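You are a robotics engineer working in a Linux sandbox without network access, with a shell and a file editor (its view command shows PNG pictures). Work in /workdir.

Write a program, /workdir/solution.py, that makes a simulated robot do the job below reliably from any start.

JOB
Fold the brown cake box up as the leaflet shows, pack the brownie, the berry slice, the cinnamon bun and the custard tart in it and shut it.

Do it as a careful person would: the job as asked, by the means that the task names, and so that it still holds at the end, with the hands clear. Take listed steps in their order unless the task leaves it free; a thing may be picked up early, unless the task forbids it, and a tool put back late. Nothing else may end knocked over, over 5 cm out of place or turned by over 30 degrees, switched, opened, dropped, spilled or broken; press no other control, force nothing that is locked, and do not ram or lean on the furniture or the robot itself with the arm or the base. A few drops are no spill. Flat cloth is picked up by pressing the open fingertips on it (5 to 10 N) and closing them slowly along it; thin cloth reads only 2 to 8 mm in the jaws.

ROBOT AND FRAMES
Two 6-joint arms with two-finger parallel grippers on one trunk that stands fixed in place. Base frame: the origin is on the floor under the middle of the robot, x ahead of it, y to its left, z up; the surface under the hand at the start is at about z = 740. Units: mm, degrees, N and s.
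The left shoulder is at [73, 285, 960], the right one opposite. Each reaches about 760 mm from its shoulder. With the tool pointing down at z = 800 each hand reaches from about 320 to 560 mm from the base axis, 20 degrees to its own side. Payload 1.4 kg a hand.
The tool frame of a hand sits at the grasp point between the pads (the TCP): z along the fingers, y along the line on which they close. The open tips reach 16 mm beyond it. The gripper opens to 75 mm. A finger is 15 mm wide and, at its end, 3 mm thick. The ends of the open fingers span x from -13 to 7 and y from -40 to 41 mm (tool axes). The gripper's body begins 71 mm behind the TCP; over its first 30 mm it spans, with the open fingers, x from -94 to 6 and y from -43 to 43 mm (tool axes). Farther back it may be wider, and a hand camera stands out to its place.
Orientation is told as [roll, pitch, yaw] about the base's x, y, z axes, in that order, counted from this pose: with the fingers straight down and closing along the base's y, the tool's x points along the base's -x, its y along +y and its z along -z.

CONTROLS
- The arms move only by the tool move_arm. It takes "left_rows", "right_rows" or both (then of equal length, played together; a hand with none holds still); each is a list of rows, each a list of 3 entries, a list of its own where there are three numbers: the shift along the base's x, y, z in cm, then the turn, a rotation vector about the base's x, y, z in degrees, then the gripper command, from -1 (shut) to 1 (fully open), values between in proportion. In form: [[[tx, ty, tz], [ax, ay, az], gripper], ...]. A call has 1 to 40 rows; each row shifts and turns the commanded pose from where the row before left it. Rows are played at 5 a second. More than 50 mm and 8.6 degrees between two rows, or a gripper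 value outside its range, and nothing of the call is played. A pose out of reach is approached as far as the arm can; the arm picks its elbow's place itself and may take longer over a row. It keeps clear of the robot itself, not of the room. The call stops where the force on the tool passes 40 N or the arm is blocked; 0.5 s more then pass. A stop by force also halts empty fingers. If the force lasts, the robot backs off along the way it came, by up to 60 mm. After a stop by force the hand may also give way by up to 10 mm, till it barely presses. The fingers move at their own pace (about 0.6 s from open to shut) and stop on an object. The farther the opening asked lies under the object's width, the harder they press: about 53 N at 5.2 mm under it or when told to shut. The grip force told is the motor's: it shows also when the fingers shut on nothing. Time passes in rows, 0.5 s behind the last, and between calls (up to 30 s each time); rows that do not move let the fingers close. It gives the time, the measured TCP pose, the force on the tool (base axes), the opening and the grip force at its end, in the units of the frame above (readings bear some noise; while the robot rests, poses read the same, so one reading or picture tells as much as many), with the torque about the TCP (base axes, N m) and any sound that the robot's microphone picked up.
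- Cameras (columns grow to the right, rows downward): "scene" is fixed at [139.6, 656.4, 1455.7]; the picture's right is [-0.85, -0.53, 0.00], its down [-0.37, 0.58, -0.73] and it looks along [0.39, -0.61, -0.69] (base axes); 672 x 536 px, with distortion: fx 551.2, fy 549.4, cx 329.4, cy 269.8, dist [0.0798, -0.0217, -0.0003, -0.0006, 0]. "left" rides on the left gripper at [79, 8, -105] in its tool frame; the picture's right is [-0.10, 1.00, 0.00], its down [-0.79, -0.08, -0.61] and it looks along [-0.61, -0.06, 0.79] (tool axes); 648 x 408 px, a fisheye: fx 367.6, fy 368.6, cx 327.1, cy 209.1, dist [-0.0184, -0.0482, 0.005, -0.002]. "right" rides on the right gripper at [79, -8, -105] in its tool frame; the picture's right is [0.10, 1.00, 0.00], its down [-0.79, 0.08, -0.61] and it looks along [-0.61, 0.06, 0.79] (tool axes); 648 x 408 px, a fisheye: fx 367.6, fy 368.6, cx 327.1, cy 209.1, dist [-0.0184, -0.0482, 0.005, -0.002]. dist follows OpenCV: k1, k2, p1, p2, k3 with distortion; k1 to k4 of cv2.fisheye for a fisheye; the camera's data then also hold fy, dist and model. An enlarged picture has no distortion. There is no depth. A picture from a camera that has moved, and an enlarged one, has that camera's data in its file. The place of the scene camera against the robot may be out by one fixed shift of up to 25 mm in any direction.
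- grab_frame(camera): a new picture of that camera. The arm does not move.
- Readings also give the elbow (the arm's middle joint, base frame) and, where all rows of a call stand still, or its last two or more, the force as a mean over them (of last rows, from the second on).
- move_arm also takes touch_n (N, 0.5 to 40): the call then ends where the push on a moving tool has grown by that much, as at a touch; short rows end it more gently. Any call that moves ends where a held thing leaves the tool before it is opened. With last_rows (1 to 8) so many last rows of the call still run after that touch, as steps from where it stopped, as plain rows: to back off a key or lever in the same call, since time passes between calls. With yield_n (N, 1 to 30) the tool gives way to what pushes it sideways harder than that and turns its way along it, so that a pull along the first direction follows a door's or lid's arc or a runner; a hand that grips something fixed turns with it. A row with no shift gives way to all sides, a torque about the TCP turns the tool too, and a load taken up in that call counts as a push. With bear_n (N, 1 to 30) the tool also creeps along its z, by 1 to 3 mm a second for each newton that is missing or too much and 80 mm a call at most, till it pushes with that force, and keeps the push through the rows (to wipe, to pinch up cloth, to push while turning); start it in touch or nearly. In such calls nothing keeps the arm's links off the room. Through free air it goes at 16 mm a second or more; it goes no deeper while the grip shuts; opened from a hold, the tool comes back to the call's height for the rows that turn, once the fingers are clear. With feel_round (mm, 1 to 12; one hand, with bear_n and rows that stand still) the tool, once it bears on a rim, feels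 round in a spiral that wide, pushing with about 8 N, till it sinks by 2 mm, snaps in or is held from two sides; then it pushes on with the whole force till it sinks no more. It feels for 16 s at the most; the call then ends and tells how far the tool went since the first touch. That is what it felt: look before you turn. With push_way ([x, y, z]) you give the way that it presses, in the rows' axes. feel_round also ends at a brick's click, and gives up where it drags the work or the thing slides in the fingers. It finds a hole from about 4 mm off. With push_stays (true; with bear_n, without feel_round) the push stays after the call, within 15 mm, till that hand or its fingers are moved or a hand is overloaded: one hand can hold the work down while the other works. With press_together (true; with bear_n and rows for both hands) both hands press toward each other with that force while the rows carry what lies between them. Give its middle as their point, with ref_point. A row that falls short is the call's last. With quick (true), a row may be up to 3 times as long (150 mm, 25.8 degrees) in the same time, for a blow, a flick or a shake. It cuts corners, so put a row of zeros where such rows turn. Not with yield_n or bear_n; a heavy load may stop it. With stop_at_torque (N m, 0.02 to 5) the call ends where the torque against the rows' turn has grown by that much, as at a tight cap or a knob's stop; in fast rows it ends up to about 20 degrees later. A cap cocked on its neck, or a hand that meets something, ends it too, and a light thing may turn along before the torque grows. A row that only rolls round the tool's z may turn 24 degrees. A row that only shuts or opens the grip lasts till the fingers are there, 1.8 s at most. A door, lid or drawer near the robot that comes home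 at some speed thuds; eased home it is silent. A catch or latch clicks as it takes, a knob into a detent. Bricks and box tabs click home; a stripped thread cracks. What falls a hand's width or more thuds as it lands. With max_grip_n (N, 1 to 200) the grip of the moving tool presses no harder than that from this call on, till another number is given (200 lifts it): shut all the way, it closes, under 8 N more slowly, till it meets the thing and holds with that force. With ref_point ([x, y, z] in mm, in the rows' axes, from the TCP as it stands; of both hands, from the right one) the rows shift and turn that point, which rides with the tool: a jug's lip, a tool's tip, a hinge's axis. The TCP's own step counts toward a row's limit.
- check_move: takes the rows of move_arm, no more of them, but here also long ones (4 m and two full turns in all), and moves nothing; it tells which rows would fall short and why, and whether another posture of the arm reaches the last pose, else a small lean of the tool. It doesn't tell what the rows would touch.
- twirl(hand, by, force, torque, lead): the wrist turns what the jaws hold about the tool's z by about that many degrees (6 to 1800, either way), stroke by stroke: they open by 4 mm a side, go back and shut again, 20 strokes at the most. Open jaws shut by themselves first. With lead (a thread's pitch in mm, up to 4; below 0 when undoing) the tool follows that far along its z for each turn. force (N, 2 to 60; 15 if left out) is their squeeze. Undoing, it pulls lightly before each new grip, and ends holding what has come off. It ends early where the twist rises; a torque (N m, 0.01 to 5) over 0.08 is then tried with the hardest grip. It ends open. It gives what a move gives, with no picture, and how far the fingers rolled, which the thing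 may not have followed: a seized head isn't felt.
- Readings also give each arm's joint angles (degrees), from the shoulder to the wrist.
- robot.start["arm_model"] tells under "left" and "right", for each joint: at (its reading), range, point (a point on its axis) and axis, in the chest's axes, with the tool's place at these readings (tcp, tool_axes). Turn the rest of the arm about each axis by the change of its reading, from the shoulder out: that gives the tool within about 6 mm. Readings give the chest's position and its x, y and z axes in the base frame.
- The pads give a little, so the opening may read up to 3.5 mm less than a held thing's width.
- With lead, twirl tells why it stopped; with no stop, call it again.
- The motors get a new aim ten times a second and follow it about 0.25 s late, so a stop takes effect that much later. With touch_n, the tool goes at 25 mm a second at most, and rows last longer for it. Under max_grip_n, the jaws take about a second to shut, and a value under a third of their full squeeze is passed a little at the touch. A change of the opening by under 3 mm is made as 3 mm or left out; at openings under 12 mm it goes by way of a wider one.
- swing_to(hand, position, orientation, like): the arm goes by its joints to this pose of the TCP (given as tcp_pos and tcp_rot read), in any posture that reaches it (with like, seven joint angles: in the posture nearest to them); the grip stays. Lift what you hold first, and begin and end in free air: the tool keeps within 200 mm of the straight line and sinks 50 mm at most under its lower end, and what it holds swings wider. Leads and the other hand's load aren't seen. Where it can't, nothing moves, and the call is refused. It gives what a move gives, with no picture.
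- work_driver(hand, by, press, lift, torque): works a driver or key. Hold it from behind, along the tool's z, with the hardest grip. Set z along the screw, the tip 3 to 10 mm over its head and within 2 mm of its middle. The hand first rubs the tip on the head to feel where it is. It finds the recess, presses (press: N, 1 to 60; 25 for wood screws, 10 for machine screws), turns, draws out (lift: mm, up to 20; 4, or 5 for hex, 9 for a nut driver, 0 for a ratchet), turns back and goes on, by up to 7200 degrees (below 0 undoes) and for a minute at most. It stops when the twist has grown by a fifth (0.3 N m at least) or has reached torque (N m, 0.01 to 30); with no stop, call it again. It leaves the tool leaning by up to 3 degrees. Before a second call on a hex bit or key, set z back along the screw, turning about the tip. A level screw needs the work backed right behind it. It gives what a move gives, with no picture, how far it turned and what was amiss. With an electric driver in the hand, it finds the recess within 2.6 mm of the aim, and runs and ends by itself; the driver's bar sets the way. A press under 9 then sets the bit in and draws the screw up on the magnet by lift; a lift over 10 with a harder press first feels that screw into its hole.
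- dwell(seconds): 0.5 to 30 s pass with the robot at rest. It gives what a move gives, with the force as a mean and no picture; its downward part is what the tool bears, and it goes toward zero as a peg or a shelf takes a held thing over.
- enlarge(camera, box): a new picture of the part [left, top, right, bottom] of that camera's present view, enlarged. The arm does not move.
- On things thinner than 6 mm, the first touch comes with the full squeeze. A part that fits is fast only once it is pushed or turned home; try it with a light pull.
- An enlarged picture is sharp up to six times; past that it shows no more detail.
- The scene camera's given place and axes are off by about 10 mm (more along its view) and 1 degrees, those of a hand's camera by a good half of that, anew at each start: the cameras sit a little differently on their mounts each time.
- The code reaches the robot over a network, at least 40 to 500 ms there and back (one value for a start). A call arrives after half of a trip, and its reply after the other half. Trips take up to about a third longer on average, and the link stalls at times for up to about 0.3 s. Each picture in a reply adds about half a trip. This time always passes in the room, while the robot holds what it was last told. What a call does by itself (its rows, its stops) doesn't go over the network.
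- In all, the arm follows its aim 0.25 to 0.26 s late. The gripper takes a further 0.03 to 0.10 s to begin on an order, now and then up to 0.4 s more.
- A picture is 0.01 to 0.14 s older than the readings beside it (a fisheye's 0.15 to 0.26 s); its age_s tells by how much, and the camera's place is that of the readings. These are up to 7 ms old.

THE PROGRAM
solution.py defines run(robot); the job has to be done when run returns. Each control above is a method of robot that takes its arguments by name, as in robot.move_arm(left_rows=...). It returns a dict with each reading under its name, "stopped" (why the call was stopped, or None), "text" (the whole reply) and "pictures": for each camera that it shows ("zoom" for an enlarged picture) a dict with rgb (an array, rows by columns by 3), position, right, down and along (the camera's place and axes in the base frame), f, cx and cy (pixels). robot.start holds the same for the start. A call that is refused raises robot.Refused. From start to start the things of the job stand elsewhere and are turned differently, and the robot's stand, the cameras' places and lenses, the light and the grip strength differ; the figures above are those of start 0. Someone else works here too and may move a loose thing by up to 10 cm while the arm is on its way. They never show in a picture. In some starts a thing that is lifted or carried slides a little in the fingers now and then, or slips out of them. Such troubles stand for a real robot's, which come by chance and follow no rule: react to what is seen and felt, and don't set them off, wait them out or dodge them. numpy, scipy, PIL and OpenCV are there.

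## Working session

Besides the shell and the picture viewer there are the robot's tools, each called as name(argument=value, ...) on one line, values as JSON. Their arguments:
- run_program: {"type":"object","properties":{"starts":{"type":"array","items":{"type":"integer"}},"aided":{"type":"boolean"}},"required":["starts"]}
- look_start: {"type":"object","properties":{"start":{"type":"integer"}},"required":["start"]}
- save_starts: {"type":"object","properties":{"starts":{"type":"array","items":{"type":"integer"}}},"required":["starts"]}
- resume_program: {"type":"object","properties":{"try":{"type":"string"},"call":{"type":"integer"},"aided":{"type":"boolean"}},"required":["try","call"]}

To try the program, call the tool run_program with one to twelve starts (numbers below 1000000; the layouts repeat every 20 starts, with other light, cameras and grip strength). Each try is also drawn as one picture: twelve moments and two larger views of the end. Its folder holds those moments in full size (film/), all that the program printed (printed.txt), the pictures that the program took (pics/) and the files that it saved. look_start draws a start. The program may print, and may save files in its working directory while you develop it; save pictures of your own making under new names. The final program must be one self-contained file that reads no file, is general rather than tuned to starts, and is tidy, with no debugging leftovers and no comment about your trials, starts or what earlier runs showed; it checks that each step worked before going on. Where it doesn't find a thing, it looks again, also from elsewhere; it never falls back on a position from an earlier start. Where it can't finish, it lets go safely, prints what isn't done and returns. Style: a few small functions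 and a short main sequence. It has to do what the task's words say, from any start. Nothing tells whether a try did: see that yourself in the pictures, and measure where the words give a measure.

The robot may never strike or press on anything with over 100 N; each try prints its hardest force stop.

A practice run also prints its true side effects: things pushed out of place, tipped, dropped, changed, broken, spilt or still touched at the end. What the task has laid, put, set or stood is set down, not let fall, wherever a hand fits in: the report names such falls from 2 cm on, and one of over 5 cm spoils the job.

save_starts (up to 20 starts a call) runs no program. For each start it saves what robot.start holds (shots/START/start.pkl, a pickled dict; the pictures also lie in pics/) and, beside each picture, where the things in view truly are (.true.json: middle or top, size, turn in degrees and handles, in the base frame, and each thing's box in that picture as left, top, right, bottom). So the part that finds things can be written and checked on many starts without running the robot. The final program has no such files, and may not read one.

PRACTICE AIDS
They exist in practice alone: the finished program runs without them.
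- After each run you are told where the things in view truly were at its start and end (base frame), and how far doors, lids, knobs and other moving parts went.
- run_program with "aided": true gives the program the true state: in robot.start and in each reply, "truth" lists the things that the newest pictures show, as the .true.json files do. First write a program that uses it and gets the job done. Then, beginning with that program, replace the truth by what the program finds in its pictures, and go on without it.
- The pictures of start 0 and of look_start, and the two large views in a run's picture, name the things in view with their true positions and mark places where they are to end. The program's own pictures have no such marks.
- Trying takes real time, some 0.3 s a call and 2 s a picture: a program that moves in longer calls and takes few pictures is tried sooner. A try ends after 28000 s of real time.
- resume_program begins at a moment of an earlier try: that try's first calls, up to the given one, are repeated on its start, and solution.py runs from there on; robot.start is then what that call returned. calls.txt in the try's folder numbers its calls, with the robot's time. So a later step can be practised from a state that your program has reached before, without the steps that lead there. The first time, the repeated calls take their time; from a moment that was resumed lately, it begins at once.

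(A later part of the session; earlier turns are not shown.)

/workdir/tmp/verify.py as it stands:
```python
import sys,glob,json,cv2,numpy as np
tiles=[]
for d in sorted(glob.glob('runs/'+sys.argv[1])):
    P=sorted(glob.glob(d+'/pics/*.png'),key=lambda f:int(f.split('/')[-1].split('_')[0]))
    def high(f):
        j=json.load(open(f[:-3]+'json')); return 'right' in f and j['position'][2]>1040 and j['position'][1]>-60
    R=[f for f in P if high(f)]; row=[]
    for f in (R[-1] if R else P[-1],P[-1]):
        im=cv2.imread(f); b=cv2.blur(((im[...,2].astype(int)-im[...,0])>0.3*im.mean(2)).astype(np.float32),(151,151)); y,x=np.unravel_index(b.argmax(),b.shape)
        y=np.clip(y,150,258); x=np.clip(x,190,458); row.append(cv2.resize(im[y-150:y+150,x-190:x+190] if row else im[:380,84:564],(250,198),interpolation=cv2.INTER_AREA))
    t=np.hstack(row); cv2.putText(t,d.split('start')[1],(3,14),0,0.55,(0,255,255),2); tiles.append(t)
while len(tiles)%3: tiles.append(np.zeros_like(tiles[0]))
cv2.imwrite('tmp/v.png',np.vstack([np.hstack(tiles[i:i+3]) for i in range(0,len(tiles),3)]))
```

run_program(starts=[390,391,392,393,394,395,396,397,398,399])

```text
start 390: the program ran to its end; ended at 1210 s after 596 calls; force stops 2, the hardest at 40 N; side effects: none; picture: runs/130_start390/film.png
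truly, at the start (base frame, mm): brown cake box middle [368.0, 164.0, 741.0], turned 2.0 degrees; brownie middle [612.0, -214.0, 759.0], turned -116.0 degrees; brown cake box inside top [368.0, 166.0, 743.0], turned 2.0 degrees; berry slice middle [570.0, -293.0, 759.0], turned -122.0 degrees; cinnamon bun middle [529.0, -170.0, 761.0], turned -99.0 degrees; custard tart middle [488.0, -248.0, 759.0], turned -119.0 degrees; brown cake box left front ear middle [260.0, 43.0, 741.0], turned to -0.0 degrees (shut 90.0, open 0.0); brown cake box front wall middle [372.0, 47.0, 741.0], turned to -0.0 degrees (shut 90.0, open 0.0); brown cake box left side middle [256.0, 160.0, 741.0], turned to 0.0 degrees (shut 90.0, open 0.0); brown cake box wall top middle [373.0, 18.0, 741.0], turned to -0.0 degrees (shut 90.0, open 0.0); brown cake box inner wall middle [374.0, -10.0, 741.0], turned to -0.0 degrees (shut 90.0, open 0.0); brown cake box right front ear middle [484.0, 51.0, 741.0], turned to -0.0 degrees (shut 90.0, open 0.0); brown cake box left back ear middle [252.0, 277.0, 741.0], turned to 0.0 degrees (shut 90.0, open 0.0); brown cake box right side middle [480.0, 168.0, 741.0], turned to 0.0 degrees (shut 90.0, open 0.0); brown cake box back wall middle [364.0, 282.0, 741.0], turned to -0.0 degrees (shut 90.0, open 0.0); brown cake box right back ear middle [476.0, 285.0, 741.0], turned to 0.0 degrees (shut 90.0, open 0.0)
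truly, at the end (base frame, mm): brown cake box left back ear middle [379.0, 202.0, 767.0], turned to 89.5 degrees (shut 90.0, open 0.0)
truly, parts that move: brown cake box left front ear turns from 90 (shut) to 0 (open) degrees: -0 at the start, -0 to 165.1 on the way, 89.6 at the end; brown cake box front wall turns from 90 (shut) to 0 (open) degrees: -0 at the start, -0 to 90.6 on the way, 89.5 at the end; brown cake box left side turns from 90 (shut) to 0 (open) degrees: 0 at the start, 0 to 130.5 on the way, 89.6 at the end; brown cake box wall top turns from 90 (shut) to 0 (open) degrees: -0 at the start, -0 to 98.2 on the way, 85.7 at the end; brown cake box inner wall turns from 90 (shut) to 0 (open) degrees: -0 at the start, -0 to 108.3 on the way, 93.5 at the end; brown cake box right front ear turns from 90 (shut) to 0 (open) degrees: -0 at the start, -25.8 to 163.6 on the way, 89.6 at the end; brown cake box left back ear turns from 90 (shut) to 0 (open) degrees: 0 at the start, 0 to 165.7 on the way, 89.5 at the end; brown cake box right side turns from 90 (shut) to 0 (open) degrees: 0 at the start, 0 to 149.6 on the way, 89.6 at the end
Another try to raise the right side wall: the left hand ran into something.
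Another try to raise the left side wall: the left hand ran into something.
Another try to pack a cake: the brownie is not where it was.
The box is folded, packed and shut.

start 391: the program ran to its end; ended at 1413 s after 693 calls; force stops 0; side effects: none; picture: runs/130_start391/film.png
truly, at the start (base frame, mm): brown cake box middle [282.0, 141.0, 741.0], turned -10.0 degrees; brownie middle [297.0, -278.0, 759.0], turned 138.0 degrees; brown cake box inside top [282.0, 143.0, 743.0], turned -10.0 degrees; berry slice middle [234.0, -215.0, 759.0], turned 132.0 degrees; cinnamon bun middle [363.0, -211.0, 761.0], turned 155.0 degrees; custard tart middle [300.0, -150.0, 759.0], turned 135.0 degrees; brown cake box front wall middle [261.0, 25.0, 741.0], turned to -0.0 degrees (shut 90.0, open 0.0); brown cake box right side middle [392.0, 121.0, 741.0], turned to 0.0 degrees (shut 90.0, open 0.0); brown cake box right front ear middle [372.0, 6.0, 741.0], turned to -0.0 degrees (shut 90.0, open 0.0); brown cake box wall top middle [256.0, -3.0, 741.0], turned to -0.0 degrees (shut 90.0, open 0.0); serving slate middle [298.0, -213.0, 744.0], turned 135.0 degrees; brown cake box inner wall middle [251.0, -31.0, 741.0], turned to 0.0 degrees (shut 90.0, open 0.0); brown cake box left side middle [171.0, 161.0, 741.0], turned to 0.0 degrees (shut 90.0, open 0.0); brown cake box left front ear middle [151.0, 45.0, 741.0], turned to -0.0 degrees (shut 90.0, open 0.0); brown cake box back wall middle [302.0, 256.0, 741.0], turned to -0.0 degrees (shut 90.0, open 0.0); brown cake box right back ear middle [413.0, 236.0, 741.0], turned to 0.0 degrees (shut 90.0, open 0.0)
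truly, at the end (base frame, mm): brown cake box inside top [387.0, 109.0, 743.0], turned 7.0 degrees; serving slate middle [298.0, -213.0, 744.0], turned 135.0 degrees; brown cake box left back ear middle [319.0, 189.0, 767.0], turned to 89.6 degrees (shut 90.0, open 0.0); brown cake box back wall middle [376.0, 200.0, 767.0], turned to 87.7 degrees (shut 90.0, open 0.0)
truly, parts that move: brown cake box front wall turns from 90 (shut) to 0 (open) degrees: -0 at the start, -0 to 90.7 on the way, 89.5 at the end; brown cake box right side turns from 90 (shut) to 0 (open) degrees: 0 at the start, 0 to 149 on the way, 89.6 at the end; brown cake box right front ear turns from 90 (shut) to 0 (open) degrees: -0 at the start, -24.2 to 163.5 on the way, 89.6 at the end; brown cake box wall top turns from 90 (shut) to 0 (open) degrees: -0 at the start, -0 to 97.2 on the way, 82.5 at the end; brown cake box inner wall turns from 90 (shut) to 0 (open) degrees: 0 at the start, 0 to 109.9 on the way, 96.6 at the end; brown cake box left side turns from 90 (shut) to 0 (open) degrees: 0 at the start, 0 to 128.9 on the way, 89.6 at the end; brown cake box left front ear turns from 90 (shut) to 0 (open) degrees: -0 at the start, -0 to 164.1 on the way, 89.6 at the end; brown cake box back wall turns from 90 (shut) to 0 (open) degrees: -0 at the start, -1.9 to 90.6 on the way, 87.7 at the end
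The box is folded, packed and shut.

start 392: the program ran to its end; ended at 1225 s after 586 calls; force stops 0; side effects: none; picture: runs/130_start392/film.png
truly, at the start (base frame, mm): brown cake box middle [398.0, 190.0, 741.0], turned -8.0 degrees; brownie middle [411.0, -222.0, 759.0], turned 86.0 degrees; brown cake box inside top [398.0, 192.0, 743.0], turned -8.0 degrees; berry slice middle [421.0, -134.0, 759.0], turned 80.0 degrees; cinnamon bun middle [505.0, -232.0, 761.0], turned 103.0 degrees; custard tart middle [513.0, -145.0, 759.0], turned 83.0 degrees; serving slate middle [462.0, -183.0, 744.0], turned 83.0 degrees; brown cake box left front ear middle [270.0, 90.0, 741.0], turned to -0.0 degrees (shut 90.0, open 0.0); brown cake box left side middle [287.0, 206.0, 741.0], turned to 0.0 degrees (shut 90.0, open 0.0); brown cake box front wall middle [381.0, 74.0, 741.0], turned to -0.0 degrees (shut 90.0, open 0.0); brown cake box wall top middle [377.0, 45.0, 741.0], turned to -0.0 degrees (shut 90.0, open 0.0); brown cake box inner wall middle [373.0, 17.0, 741.0], turned to 0.0 degrees (shut 90.0, open 0.0); brown cake box right front ear middle [492.0, 57.0, 741.0], turned to -0.0 degrees (shut 90.0, open 0.0); brown cake box left back ear middle [305.0, 322.0, 741.0], turned to 0.0 degrees (shut 90.0, open 0.0); brown cake box right side middle [509.0, 174.0, 741.0], turned to 0.0 degrees (shut 90.0, open 0.0); brown cake box back wall middle [415.0, 306.0, 741.0], turned to -0.0 degrees (shut 90.0, open 0.0)
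truly, at the end (base frame, mm): brown cake box left back ear middle [336.0, 208.0, 767.0], turned to 89.5 degrees (shut 90.0, open 0.0); brown cake box back wall middle [394.0, 217.0, 767.0], turned to 87.7 degrees (shut 90.0, open 0.0)
truly, parts that move: brown cake box left front ear turns from 90 (shut) to 0 (open) degrees: -0 at the start, -0.4 to 164.1 on the way, 89.6 at the end; brown cake box left side turns from 90 (shut) to 0 (open) degrees: 0 at the start, 0 to 134.4 on the way, 89.6 at the end; brown cake box front wall turns from 90 (shut) to 0 (open) degrees: -0 at the start, -0 to 90.7 on the way, 89.5 at the end; brown cake box wall top turns from 90 (shut) to 0 (open) degrees: -0 at the start, -0 to 98.2 on the way, 83.6 at the end; brown cake box inner wall turns from 90 (shut) to 0 (open) degrees: 0 at the start, 0 to 108.2 on the way, 95.5 at the end; brown cake box right front ear turns from 90 (shut) to 0 (open) degrees: -0 at the start, -25.5 to 162.4 on the way, 89.6 at the end; brown cake box left back ear turns from 90 (shut) to 0 (open) degrees: 0 at the start, -0.4 to 165.3 on the way, 89.5 at the end; brown cake box right side turns from 90 (shut) to 0 (open) degrees: 0 at the start, 0 to 149.5 on the way, 89.6 at the end
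The box is folded, packed and shut.

start 393: the program ran to its end; ended at 1238 s after 628 calls; force stops 0; side effects: none; picture: runs/130_start393/film.png
truly, at the start (base frame, mm): brown cake box middle [431.0, 239.0, 741.0], turned 26.0 degrees; brownie middle [615.0, -184.0, 759.0], turned 179.0 degrees; brown cake box inside top [430.0, 240.0, 743.0], turned 26.0 degrees; berry slice middle [526.0, -178.0, 759.0], turned 173.0 degrees; cinnamon bun middle [621.0, -90.0, 761.0], turned -164.0 degrees; custard tart middle [533.0, -86.0, 759.0], turned 176.0 degrees; brown cake box left side middle [330.0, 189.0, 741.0], turned to 0.0 degrees (shut 90.0, open 0.0); brown cake box left front ear middle [382.0, 84.0, 741.0], turned to -0.0 degrees (shut 90.0, open 0.0); brown cake box left back ear middle [279.0, 294.0, 741.0], turned to 0.0 degrees (shut 90.0, open 0.0); serving slate middle [573.0, -135.0, 744.0], turned 176.0 degrees; brown cake box front wall middle [482.0, 133.0, 741.0], turned to -0.0 degrees (shut 90.0, open 0.0); brown cake box wall top middle [495.0, 107.0, 741.0], turned to -0.0 degrees (shut 90.0, open 0.0); brown cake box back wall middle [379.0, 344.0, 741.0], turned to -0.0 degrees (shut 90.0, open 0.0); brown cake box inner wall middle [508.0, 82.0, 741.0], turned to -0.0 degrees (shut 90.0, open 0.0); brown cake box left lid wing middle [237.0, 403.0, 741.0], turned to 0.0 degrees (shut 90.0, open 0.0); brown cake box right side middle [532.0, 288.0, 741.0], turned to 0.0 degrees (shut 90.0, open 0.0)
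truly, at the end (base frame, mm): brown cake box left back ear middle [360.0, 199.0, 767.0], turned to 89.5 degrees (shut 90.0, open 0.0)
truly, parts that move: brown cake box left side turns from 90 (shut) to 0 (open) degrees: 0 at the start, 0 to 131.8 on the way, 89.6 at the end; brown cake box left front ear turns from 90 (shut) to 0 (open) degrees: -0 at the start, -0 to 164.6 on the way, 89.6 at the end; brown cake box left back ear turns from 90 (shut) to 0 (open) degrees: 0 at the start, 0 to 166.6 on the way, 89.5 at the end; brown cake box front wall turns from 90 (shut) to 0 (open) degrees: -0 at the start, -0 to 90.7 on the way, 89.5 at the end; brown cake box wall top turns from 90 (shut) to 0 (open) degrees: -0 at the start, -0 to 97.8 on the way, 84.2 at the end; brown cake box back wall turns from 90 (shut) to 0 (open) degrees: -0 at the start, -2.2 to 90.5 on the way, 87.7 at the end; brown cake box inner wall turns from 90 (shut) to 0 (open) degrees: -0 at the start, -0 to 108.1 on the way, 95 at the end; brown cake box left lid wing turns from 90 (shut) to 0 (open) degrees: 0 at the start, 0 to 172 on the way, 96.8 at the end
The box is folded, packed and shut.

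start 394: the program ran to its end; ended at 1134 s after 584 calls; force stops 0; side effects: none; picture: runs/130_start394/film.png
truly, at the start (base frame, mm): brown cake box middle [407.0, 114.0, 741.0], turned 32.0 degrees; brownie middle [585.0, -319.0, 759.0], turned 25.0 degrees; brown cake box inside top [406.0, 115.0, 743.0], turned 32.0 degrees; berry slice middle [667.0, -284.0, 759.0], turned 19.0 degrees; cinnamon bun middle [622.0, -405.0, 761.0], turned 42.0 degrees; custard tart middle [703.0, -370.0, 759.0], turned 22.0 degrees; brown cake box left side middle [312.0, 55.0, 741.0], turned to 0.0 degrees (shut 90.0, open 0.0); brown cake box left front ear middle [374.0, -45.0, 741.0], turned to -0.0 degrees (shut 90.0, open 0.0); brown cake box left back ear middle [250.0, 154.0, 741.0], turned to 0.0 degrees (shut 90.0, open 0.0); brown cake box front wall middle [469.0, 14.0, 741.0], turned to -0.0 degrees (shut 90.0, open 0.0); brown cake box wall top middle [484.0, -11.0, 741.0], turned to -0.0 degrees (shut 90.0, open 0.0); brown cake box back wall middle [345.0, 213.0, 741.0], turned to -0.0 degrees (shut 90.0, open 0.0); brown cake box inner wall middle [499.0, -35.0, 741.0], turned to -0.0 degrees (shut 90.0, open 0.0); brown cake box left lid wing middle [198.0, 258.0, 741.0], turned to 0.0 degrees (shut 90.0, open 0.0); brown cake box right side middle [502.0, 173.0, 741.0], turned to -0.0 degrees (shut 90.0, open 0.0); brown cake box right front ear middle [564.0, 73.0, 741.0], turned to -0.0 degrees (shut 90.0, open 0.0)
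truly, at the end (base frame, mm): brown cake box left back ear middle [365.0, 202.0, 767.0], turned to 89.5 degrees (shut 90.0, open 0.0)
truly, parts that move: brown cake box left side turns from 90 (shut) to 0 (open) degrees: 0 at the start, 0 to 133.5 on the way, 89.6 at the end; brown cake box left front ear turns from 90 (shut) to 0 (open) degrees: -0 at the start, -0 to 164 on the way, 89.6 at the end; brown cake box left back ear turns from 90 (shut) to 0 (open) degrees: 0 at the start, 0 to 165.4 on the way, 89.5 at the end; brown cake box front wall turns from 90 (shut) to 0 (open) degrees: -0 at the start, -0 to 90.7 on the way, 89.5 at the end; brown cake box wall top turns from 90 (shut) to 0 (open) degrees: -0 at the start, -0 to 98.1 on the way, 83.2 at the end; brown cake box back wall turns from 90 (shut) to 0 (open) degrees: -0 at the start, -1.9 to 90.5 on the way, 87.7 at the end; brown cake box inner wall turns from 90 (shut) to 0 (open) degrees: -0 at the start, -0 to 109.3 on the way, 96 at the end; brown cake box left lid wing turns from 90 (shut) to 0 (open) degrees: 0 at the start, 0 to 172 on the way, 96.1 at the end
Another try to pack a cake: the berry slice is not where it was.
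The box is folded, packed and shut.

start 395: the program ran to its end; ended at 1295 s after 635 calls; force stops 0; side effects: none; picture: runs/130_start395/film.png
truly, at the start (base frame, mm): brown cake box middle [407.0, 178.0, 741.0], turned 9.0 degrees; brownie middle [573.0, -217.0, 759.0], turned 178.0 degrees; brown cake box inside top [407.0, 180.0, 743.0], turned 9.0 degrees; berry slice middle [484.0, -211.0, 759.0], turned 172.0 degrees; cinnamon bun middle [579.0, -124.0, 761.0], turned -165.0 degrees; custard tart middle [491.0, -119.0, 759.0], turned 175.0 degrees; brown cake box left side middle [297.0, 161.0, 741.0], turned to 0.0 degrees (shut 90.0, open 0.0); brown cake box left front ear middle [315.0, 45.0, 741.0], turned to -0.0 degrees (shut 90.0, open 0.0); brown cake box front wall middle [425.0, 62.0, 741.0], turned to -0.0 degrees (shut 90.0, open 0.0); brown cake box left back ear middle [279.0, 276.0, 741.0], turned to 0.0 degrees (shut 90.0, open 0.0); brown cake box wall top middle [430.0, 34.0, 741.0], turned to -0.0 degrees (shut 90.0, open 0.0); brown cake box back wall middle [389.0, 294.0, 741.0], turned to -0.0 degrees (shut 90.0, open 0.0); brown cake box inner wall middle [434.0, 6.0, 741.0], turned to 0.0 degrees (shut 90.0, open 0.0); brown cake box right side middle [518.0, 196.0, 741.0], turned to 0.0 degrees (shut 90.0, open 0.0); brown cake box right front ear middle [536.0, 80.0, 741.0], turned to -0.0 degrees (shut 90.0, open 0.0); brown cake box right back ear middle [500.0, 311.0, 741.0], turned to 0.0 degrees (shut 90.0, open 0.0)
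truly, at the end (base frame, mm): brown cake box left back ear middle [371.0, 192.0, 767.0], turned to 89.5 degrees (shut 90.0, open 0.0)
truly, parts that move: brown cake box left side turns from 90 (shut) to 0 (open) degrees: 0 at the start, 0 to 132.6 on the way, 89.6 at the end; brown cake box left front ear turns from 90 (shut) to 0 (open) degrees: -0 at the start, -0 to 162.8 on the way, 89.6 at the end; brown cake box front wall turns from 90 (shut) to 0 (open) degrees: -0 at the start, -0 to 90.7 on the way, 89.5 at the end; brown cake box left back ear turns from 90 (shut) to 0 (open) degrees: 0 at the start, 0 to 166.5 on the way, 89.5 at the end; brown cake box wall top turns from 90 (shut) to 0 (open) degrees: -0 at the start, -0 to 98.1 on the way, 84.7 at the end; brown cake box back wall turns from 90 (shut) to 0 (open) degrees: -0 at the start, -2 to 90.5 on the way, 87.7 at the end; brown cake box inner wall turns from 90 (shut) to 0 (open) degrees: 0 at the start, 0 to 110 on the way, 94.5 at the end; brown cake box right side turns from 90 (shut) to 0 (open) degrees: 0 at the start, 0 to 149.3 on the way, 89.6 at the end
The box is folded, packed and shut.

start 396: the program ran to its end; ended at 1395 s after 648 calls; force stops 1, the hardest at 40 N; side effects: none; picture: runs/130_start396/film.png
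truly, at the start (base frame, mm): brown cake box middle [338.0, 130.0, 741.0], turned -20.0 degrees; brownie middle [301.0, -254.0, 759.0], turned 14.0 degrees; brown cake box inside top [339.0, 131.0, 743.0], turned -20.0 degrees; berry slice middle [388.0, -236.0, 759.0], turned 8.0 degrees; cinnamon bun middle [320.0, -346.0, 761.0], turned 31.0 degrees; custard tart middle [406.0, -327.0, 759.0], turned 11.0 degrees; brown cake box inner wall middle [280.0, -35.0, 741.0], turned to 0.0 degrees (shut 90.0, open 0.0); brown cake box wall top middle [289.0, -8.0, 741.0], turned to -0.0 degrees (shut 90.0, open 0.0); brown cake box front wall middle [299.0, 19.0, 741.0], turned to -0.0 degrees (shut 90.0, open 0.0); brown cake box left front ear middle [193.0, 57.0, 741.0], turned to -0.0 degrees (shut 90.0, open 0.0); brown cake box right front ear middle [404.0, -19.0, 741.0], turned to -0.0 degrees (shut 90.0, open 0.0); serving slate middle [354.0, -290.0, 744.0], turned 11.0 degrees; brown cake box left side middle [233.0, 168.0, 741.0], turned to 0.0 degrees (shut 90.0, open 0.0); brown cake box right side middle [444.0, 92.0, 741.0], turned to 0.0 degrees (shut 90.0, open 0.0); brown cake box back wall middle [378.0, 240.0, 741.0], turned to -0.0 degrees (shut 90.0, open 0.0); brown cake box left back ear middle [272.0, 277.0, 741.0], turned to 0.0 degrees (shut 90.0, open 0.0)
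truly, at the end (base frame, mm): serving slate middle [354.0, -290.0, 744.0], turned 11.0 degrees; brown cake box left back ear middle [354.0, 193.0, 767.0], turned to 89.5 degrees (shut 90.0, open 0.0)
truly, parts that move: brown cake box inner wall turns from 90 (shut) to 0 (open) degrees: 0 at the start, 0 to 108.1 on the way, 96 at the end; brown cake box wall top turns from 90 (shut) to 0 (open) degrees: -0 at the start, -0 to 98 on the way, 83.2 at the end; brown cake box front wall turns from 90 (shut) to 0 (open) degrees: -0 at the start, -0 to 90.7 on the way, 89.5 at the end; brown cake box left front ear turns from 90 (shut) to 0 (open) degrees: -0 at the start, -0.2 to 164.2 on the way, 89.6 at the end; brown cake box right front ear turns from 90 (shut) to 0 (open) degrees: -0 at the start, -24.3 to 164.3 on the way, 89.6 at the end; brown cake box left side turns from 90 (shut) to 0 (open) degrees: 0 at the start, 0 to 134.2 on the way, 89.6 at the end; brown cake box right side turns from 90 (shut) to 0 (open) degrees: 0 at the start, 0 to 149 on the way, 89.6 at the end; brown cake box back wall turns from 90 (shut) to 0 (open) degrees: -0 at the start, -2 to 90.5 on the way, 87.7 at the end
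Another try to raise the right side wall: the left hand ran into something.
The box is folded, packed and shut.

start 397: the program ran to its end; ended at 1434 s after 707 calls; force stops 0; side effects: none; picture: runs/130_start397/film.png
truly, at the start (base frame, mm): brown cake box middle [431.0, 277.0, 741.0], turned -25.0 degrees; brownie middle [533.0, -55.0, 759.0], turned -95.0 degrees; brown cake box inside top [432.0, 279.0, 743.0], turned -25.0 degrees; berry slice middle [521.0, -144.0, 759.0], turned -101.0 degrees; cinnamon bun middle [440.0, -43.0, 761.0], turned -78.0 degrees; custard tart middle [429.0, -130.0, 759.0], turned -98.0 degrees; brown cake box left front ear middle [281.0, 217.0, 741.0], turned to -0.0 degrees (shut 90.0, open 0.0); brown cake box front wall middle [383.0, 171.0, 741.0], turned to -0.0 degrees (shut 90.0, open 0.0); brown cake box wall top middle [371.0, 144.0, 741.0], turned to -0.0 degrees (shut 90.0, open 0.0); brown cake box left side middle [329.0, 324.0, 741.0], turned to 0.0 degrees (shut 90.0, open 0.0); brown cake box inner wall middle [359.0, 118.0, 741.0], turned to 0.0 degrees (shut 90.0, open 0.0); brown cake box right front ear middle [485.0, 124.0, 741.0], turned to -0.0 degrees (shut 90.0, open 0.0); brown cake box right side middle [533.0, 231.0, 741.0], turned to 0.0 degrees (shut 90.0, open 0.0); brown cake box left back ear middle [378.0, 430.0, 741.0], turned to 0.0 degrees (shut 90.0, open 0.0); brown cake box back wall middle [480.0, 384.0, 741.0], turned to -0.0 degrees (shut 90.0, open 0.0); brown cake box right back ear middle [582.0, 337.0, 741.0], turned to 0.0 degrees (shut 90.0, open 0.0)
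truly, at the end (base frame, mm): brown cake box left back ear middle [379.0, 233.0, 767.0], turned to 89.5 degrees (shut 90.0, open 0.0); brown cake box back wall middle [433.0, 210.0, 767.0], turned to 87.7 degrees (shut 90.0, open 0.0); brown cake box left lid wing middle [322.0, 168.0, 769.0], turned to 96.6 degrees (shut 90.0, open 0.0); brown cake box left side middle [314.0, 167.0, 767.0], turned to 89.6 degrees (shut 90.0, open 0.0)
truly, parts that move: brown cake box left front ear turns from 90 (shut) to 0 (open) degrees: -0 at the start, -0 to 164.3 on the way, 89.6 at the end; brown cake box front wall turns from 90 (shut) to 0 (open) degrees: -0 at the start, -0 to 90.5 on the way, 89.5 at the end; brown cake box wall top turns from 90 (shut) to 0 (open) degrees: -0 at the start, -0 to 97.3 on the way, 83.3 at the end; brown cake box left side turns from 90 (shut) to 0 (open) degrees: 0 at the start, 0 to 130.6 on the way, 89.6 at the end; brown cake box inner wall turns from 90 (shut) to 0 (open) degrees: 0 at the start, 0 to 108.4 on the way, 95.8 at the end; brown cake box right front ear turns from 90 (shut) to 0 (open) degrees: -0 at the start, -28 to 163.9 on the way, 89.6 at the end; brown cake box right side turns from 90 (shut) to 0 (open) degrees: 0 at the start, 0 to 150.6 on the way, 89.6 at the end; brown cake box left back ear turns from 90 (shut) to 0 (open) degrees: 0 at the start, 0 to 161.6 on the way, 89.5 at the end
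The box is folded, packed and shut.

start 398: the program ran to its end; ended at 1350 s after 638 calls; force stops 0; side effects: none; picture: runs/130_start398/film.png
truly, at the start (base frame, mm): brown cake box middle [376.0, 256.0, 741.0], turned 8.0 degrees; brownie middle [597.0, -202.0, 759.0], turned -157.0 degrees; brown cake box inside top [376.0, 258.0, 743.0], turned 8.0 degrees; berry slice middle [513.0, -233.0, 759.0], turned -163.0 degrees; cinnamon bun middle [564.0, -114.0, 761.0], turned -140.0 degrees; custard tart middle [482.0, -145.0, 759.0], turned -160.0 degrees; brown cake box left front ear middle [281.0, 124.0, 741.0], turned to -0.0 degrees (shut 90.0, open 0.0); brown cake box front wall middle [392.0, 140.0, 741.0], turned to -0.0 degrees (shut 90.0, open 0.0); brown cake box wall top middle [396.0, 111.0, 741.0], turned to -0.0 degrees (shut 90.0, open 0.0); brown cake box inner wall middle [400.0, 83.0, 741.0], turned to 0.0 degrees (shut 90.0, open 0.0); brown cake box left side middle [265.0, 241.0, 741.0], turned to 0.0 degrees (shut 90.0, open 0.0); brown cake box right front ear middle [503.0, 155.0, 741.0], turned to -0.0 degrees (shut 90.0, open 0.0); brown cake box right side middle [487.0, 271.0, 741.0], turned to 0.0 degrees (shut 90.0, open 0.0); brown cake box left back ear middle [249.0, 356.0, 741.0], turned to 0.0 degrees (shut 90.0, open 0.0); brown cake box back wall middle [360.0, 372.0, 741.0], turned to -0.0 degrees (shut 90.0, open 0.0); brown cake box right back ear middle [471.0, 387.0, 741.0], turned to 0.0 degrees (shut 90.0, open 0.0)
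truly, at the end (base frame, mm): brown cake box left back ear middle [361.0, 196.0, 767.0], turned to 89.5 degrees (shut 90.0, open 0.0)
truly, parts that move: brown cake box left front ear turns from 90 (shut) to 0 (open) degrees: -0 at the start, -0 to 163.4 on the way, 89.6 at the end; brown cake box front wall turns from 90 (shut) to 0 (open) degrees: -0 at the start, -0 to 90.6 on the way, 89.5 at the end; brown cake box wall top turns from 90 (shut) to 0 (open) degrees: -0 at the start, -0 to 98.4 on the way, 83.8 at the end; brown cake box inner wall turns from 90 (shut) to 0 (open) degrees: 0 at the start, 0 to 108.5 on the way, 95.4 at the end; brown cake box left side turns from 90 (shut) to 0 (open) degrees: 0 at the start, 0 to 130 on the way, 89.6 at the end; brown cake box right front ear turns from 90 (shut) to 0 (open) degrees: -0 at the start, -23.6 to 159.2 on the way, 89.6 at the end; brown cake box right side turns from 90 (shut) to 0 (open) degrees: 0 at the start, 0 to 148.7 on the way, 89.6 at the end; brown cake box left back ear turns from 90 (shut) to 0 (open) degrees: 0 at the start, 0 to 166.1 on the way, 89.5 at the end
The box is folded, packed and shut.

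start 399: the program ran to its end; ended at 1654 s after 654 calls; force stops 0; side effects: none; picture: runs/130_start399/film.png
truly, at the start (base frame, mm): brown cake box middle [423.0, 152.0, 741.0], turned 28.0 degrees; brownie middle [651.0, -125.0, 759.0], turned -81.0 degrees; brown cake box inside top [422.0, 153.0, 743.0], turned 28.0 degrees; berry slice middle [662.0, -214.0, 759.0], turned -87.0 degrees; cinnamon bun middle [558.0, -136.0, 761.0], turned -64.0 degrees; custard tart middle [569.0, -224.0, 759.0], turned -84.0 degrees; brown cake box left side middle [324.0, 99.0, 741.0], turned to 0.0 degrees (shut 90.0, open 0.0); brown cake box left front ear middle [379.0, -5.0, 741.0], turned to -0.0 degrees (shut 90.0, open 0.0); brown cake box left back ear middle [269.0, 202.0, 741.0], turned to 0.0 degrees (shut 90.0, open 0.0); brown cake box front wall middle [478.0, 48.0, 741.0], turned to -0.0 degrees (shut 90.0, open 0.0); brown cake box back wall middle [368.0, 255.0, 741.0], turned to -0.0 degrees (shut 90.0, open 0.0); brown cake box wall top middle [491.0, 23.0, 741.0], turned to -0.0 degrees (shut 90.0, open 0.0); brown cake box left lid wing middle [224.0, 310.0, 741.0], turned to 0.0 degrees (shut 90.0, open 0.0); brown cake box inner wall middle [504.0, -3.0, 741.0], turned to -0.0 degrees (shut 90.0, open 0.0); brown cake box right side middle [522.0, 204.0, 741.0], turned to -0.0 degrees (shut 90.0, open 0.0); brown cake box lid middle [315.0, 354.0, 741.0], turned to 0.0 degrees (shut 90.0, open 0.0)
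truly, at the end (base frame, mm): brown cake box left back ear middle [373.0, 189.0, 767.0], turned to 89.5 degrees (shut 90.0, open 0.0)
truly, parts that move: brown cake box left side turns from 90 (shut) to 0 (open) degrees: 0 at the start, 0 to 132.9 on the way, 89.9 at the end; brown cake box left front ear turns from 90 (shut) to 0 (open) degrees: -0 at the start, -0 to 165.2 on the way, 89.6 at the end; brown cake box left back ear turns from 90 (shut) to 0 (open) degrees: 0 at the start, 0 to 162.4 on the way, 89.5 at the end; brown cake box front wall turns from 90 (shut) to 0 (open) degrees: -0 at the start, -0 to 90.6 on the way, 89.5 at the end; brown cake box back wall turns from 90 (shut) to 0 (open) degrees: -0 at the start, -1.4 to 90.5 on the way, 87.7 at the end; brown cake box wall top turns from 90 (shut) to 0 (open) degrees: -0 at the start, -0 to 98.2 on the way, 82.1 at the end; brown cake box left lid wing turns from 90 (shut) to 0 (open) degrees: 0 at the start, 0 to 172 on the way, 97 at the end; brown cake box inner wall turns from 90 (shut) to 0 (open) degrees: -0 at the start, -0 to 108.7 on the way, 97 at the end
The box is folded, packed and shut.
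```

```bash
cd /workdir && python3 tmp/verify.py '130_*' && ls runs/130_start399/film && cmp solution.py tmp/final_v9.py && cmp solution.py runs/130_start399/solution.py && echo same; grep -nE "DEBUG|truth|open\(|pickle|imwrite|start [0-9]|run [0-9]|trial" solution.py; head -20 solution.py; tail -40 solution.py
```

```text
00_0s.png
01_52s.png
02_103s.png
03_166s.png
04_258s.png
05_398s.png
06_553s.png
07_728s.png
08_906s.png
09_1143s.png
10_1413s.png
11_1654s.png
same
"""Folds the cake box from its flat blank as the leaflet shows, packs the four cakes in it and shuts it.

Every picture of a hand camera is fitted with a model of the blank. That keeps up a belief about the box's place, its
crease angles and the arms' own errors. Each step is planned on that belief, looked at afterwards, and repeated till done.
Units: mm, degrees, N. In the box's frame x points to the right side wall, y to the lid and z up.
"""
import re
from contextlib import suppress
from copy import deepcopy
from functools import partial
from itertools import combinations, product

import cv2
import numpy as np
from scipy.spatial.transform import Rotation

X, Y, Z = np.eye(3)
DOWN = np.diag([-1.0, 1.0, -1.0])
inv = np.linalg.inv

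    finally:
        rig.busy.clear()
        rig.belief.expect_all(likely)


def wings_inside(rig):
    """Whether the last picture of the shut box is best explained with both wings out of sight."""
    belief, (pic, camera) = deepcopy(rig.belief), rig.view
    belief.expect_all(dict.fromkeys(WINGS, (95, 12)))
    angles = belief.angles(belief.scan(pic, lambda _: camera, belief.mean, WINGS, 40, np.array([55, 55])))
    return min(angles[name] for name in WINGS) > 66


def shut_box(rig):
    rig.food = [block([-95, -95, 0], [95, 95, 10], rig.slate)]
    until(rig, 'shut the lid', lambda _: past(rig, 'back', 80)() and rig.belief.lid_down(), partial(shut_lid, rig), 6)
    if not wings_inside(rig):
        raise Trouble('a wing of the lid lies outside')


# ---------------------------------------------------------------- the job

STEPS = {'find the box and the cakes': survey, 'fold the side walls up': raise_sides, 'fold the ears in': fold_ears,
         'fold the front wall up and roll the inner wall over': raise_front, 'raise the back wall and the lid': raise_lid,
         'fold the wings and the tuck in': fold_lid_flaps, 'pack the cakes': pack_cakes, 'shut the lid': shut_box}


def run(robot):
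    rig, to_do = Rig(robot), dict(STEPS)
    try:
        for task, step in STEPS.items():
            step(rig)
            del to_do[task]
        print('The box is folded, packed and shut.')
    except (Trouble, robot.Refused) as trouble:
        print(f'Stopped: {trouble}. Not done: {"; ".join(to_do)}.')
        let_go(rig)
    for hand in SIDE:
        with suppress(Trouble, robot.Refused):
            park(rig, hand)
```

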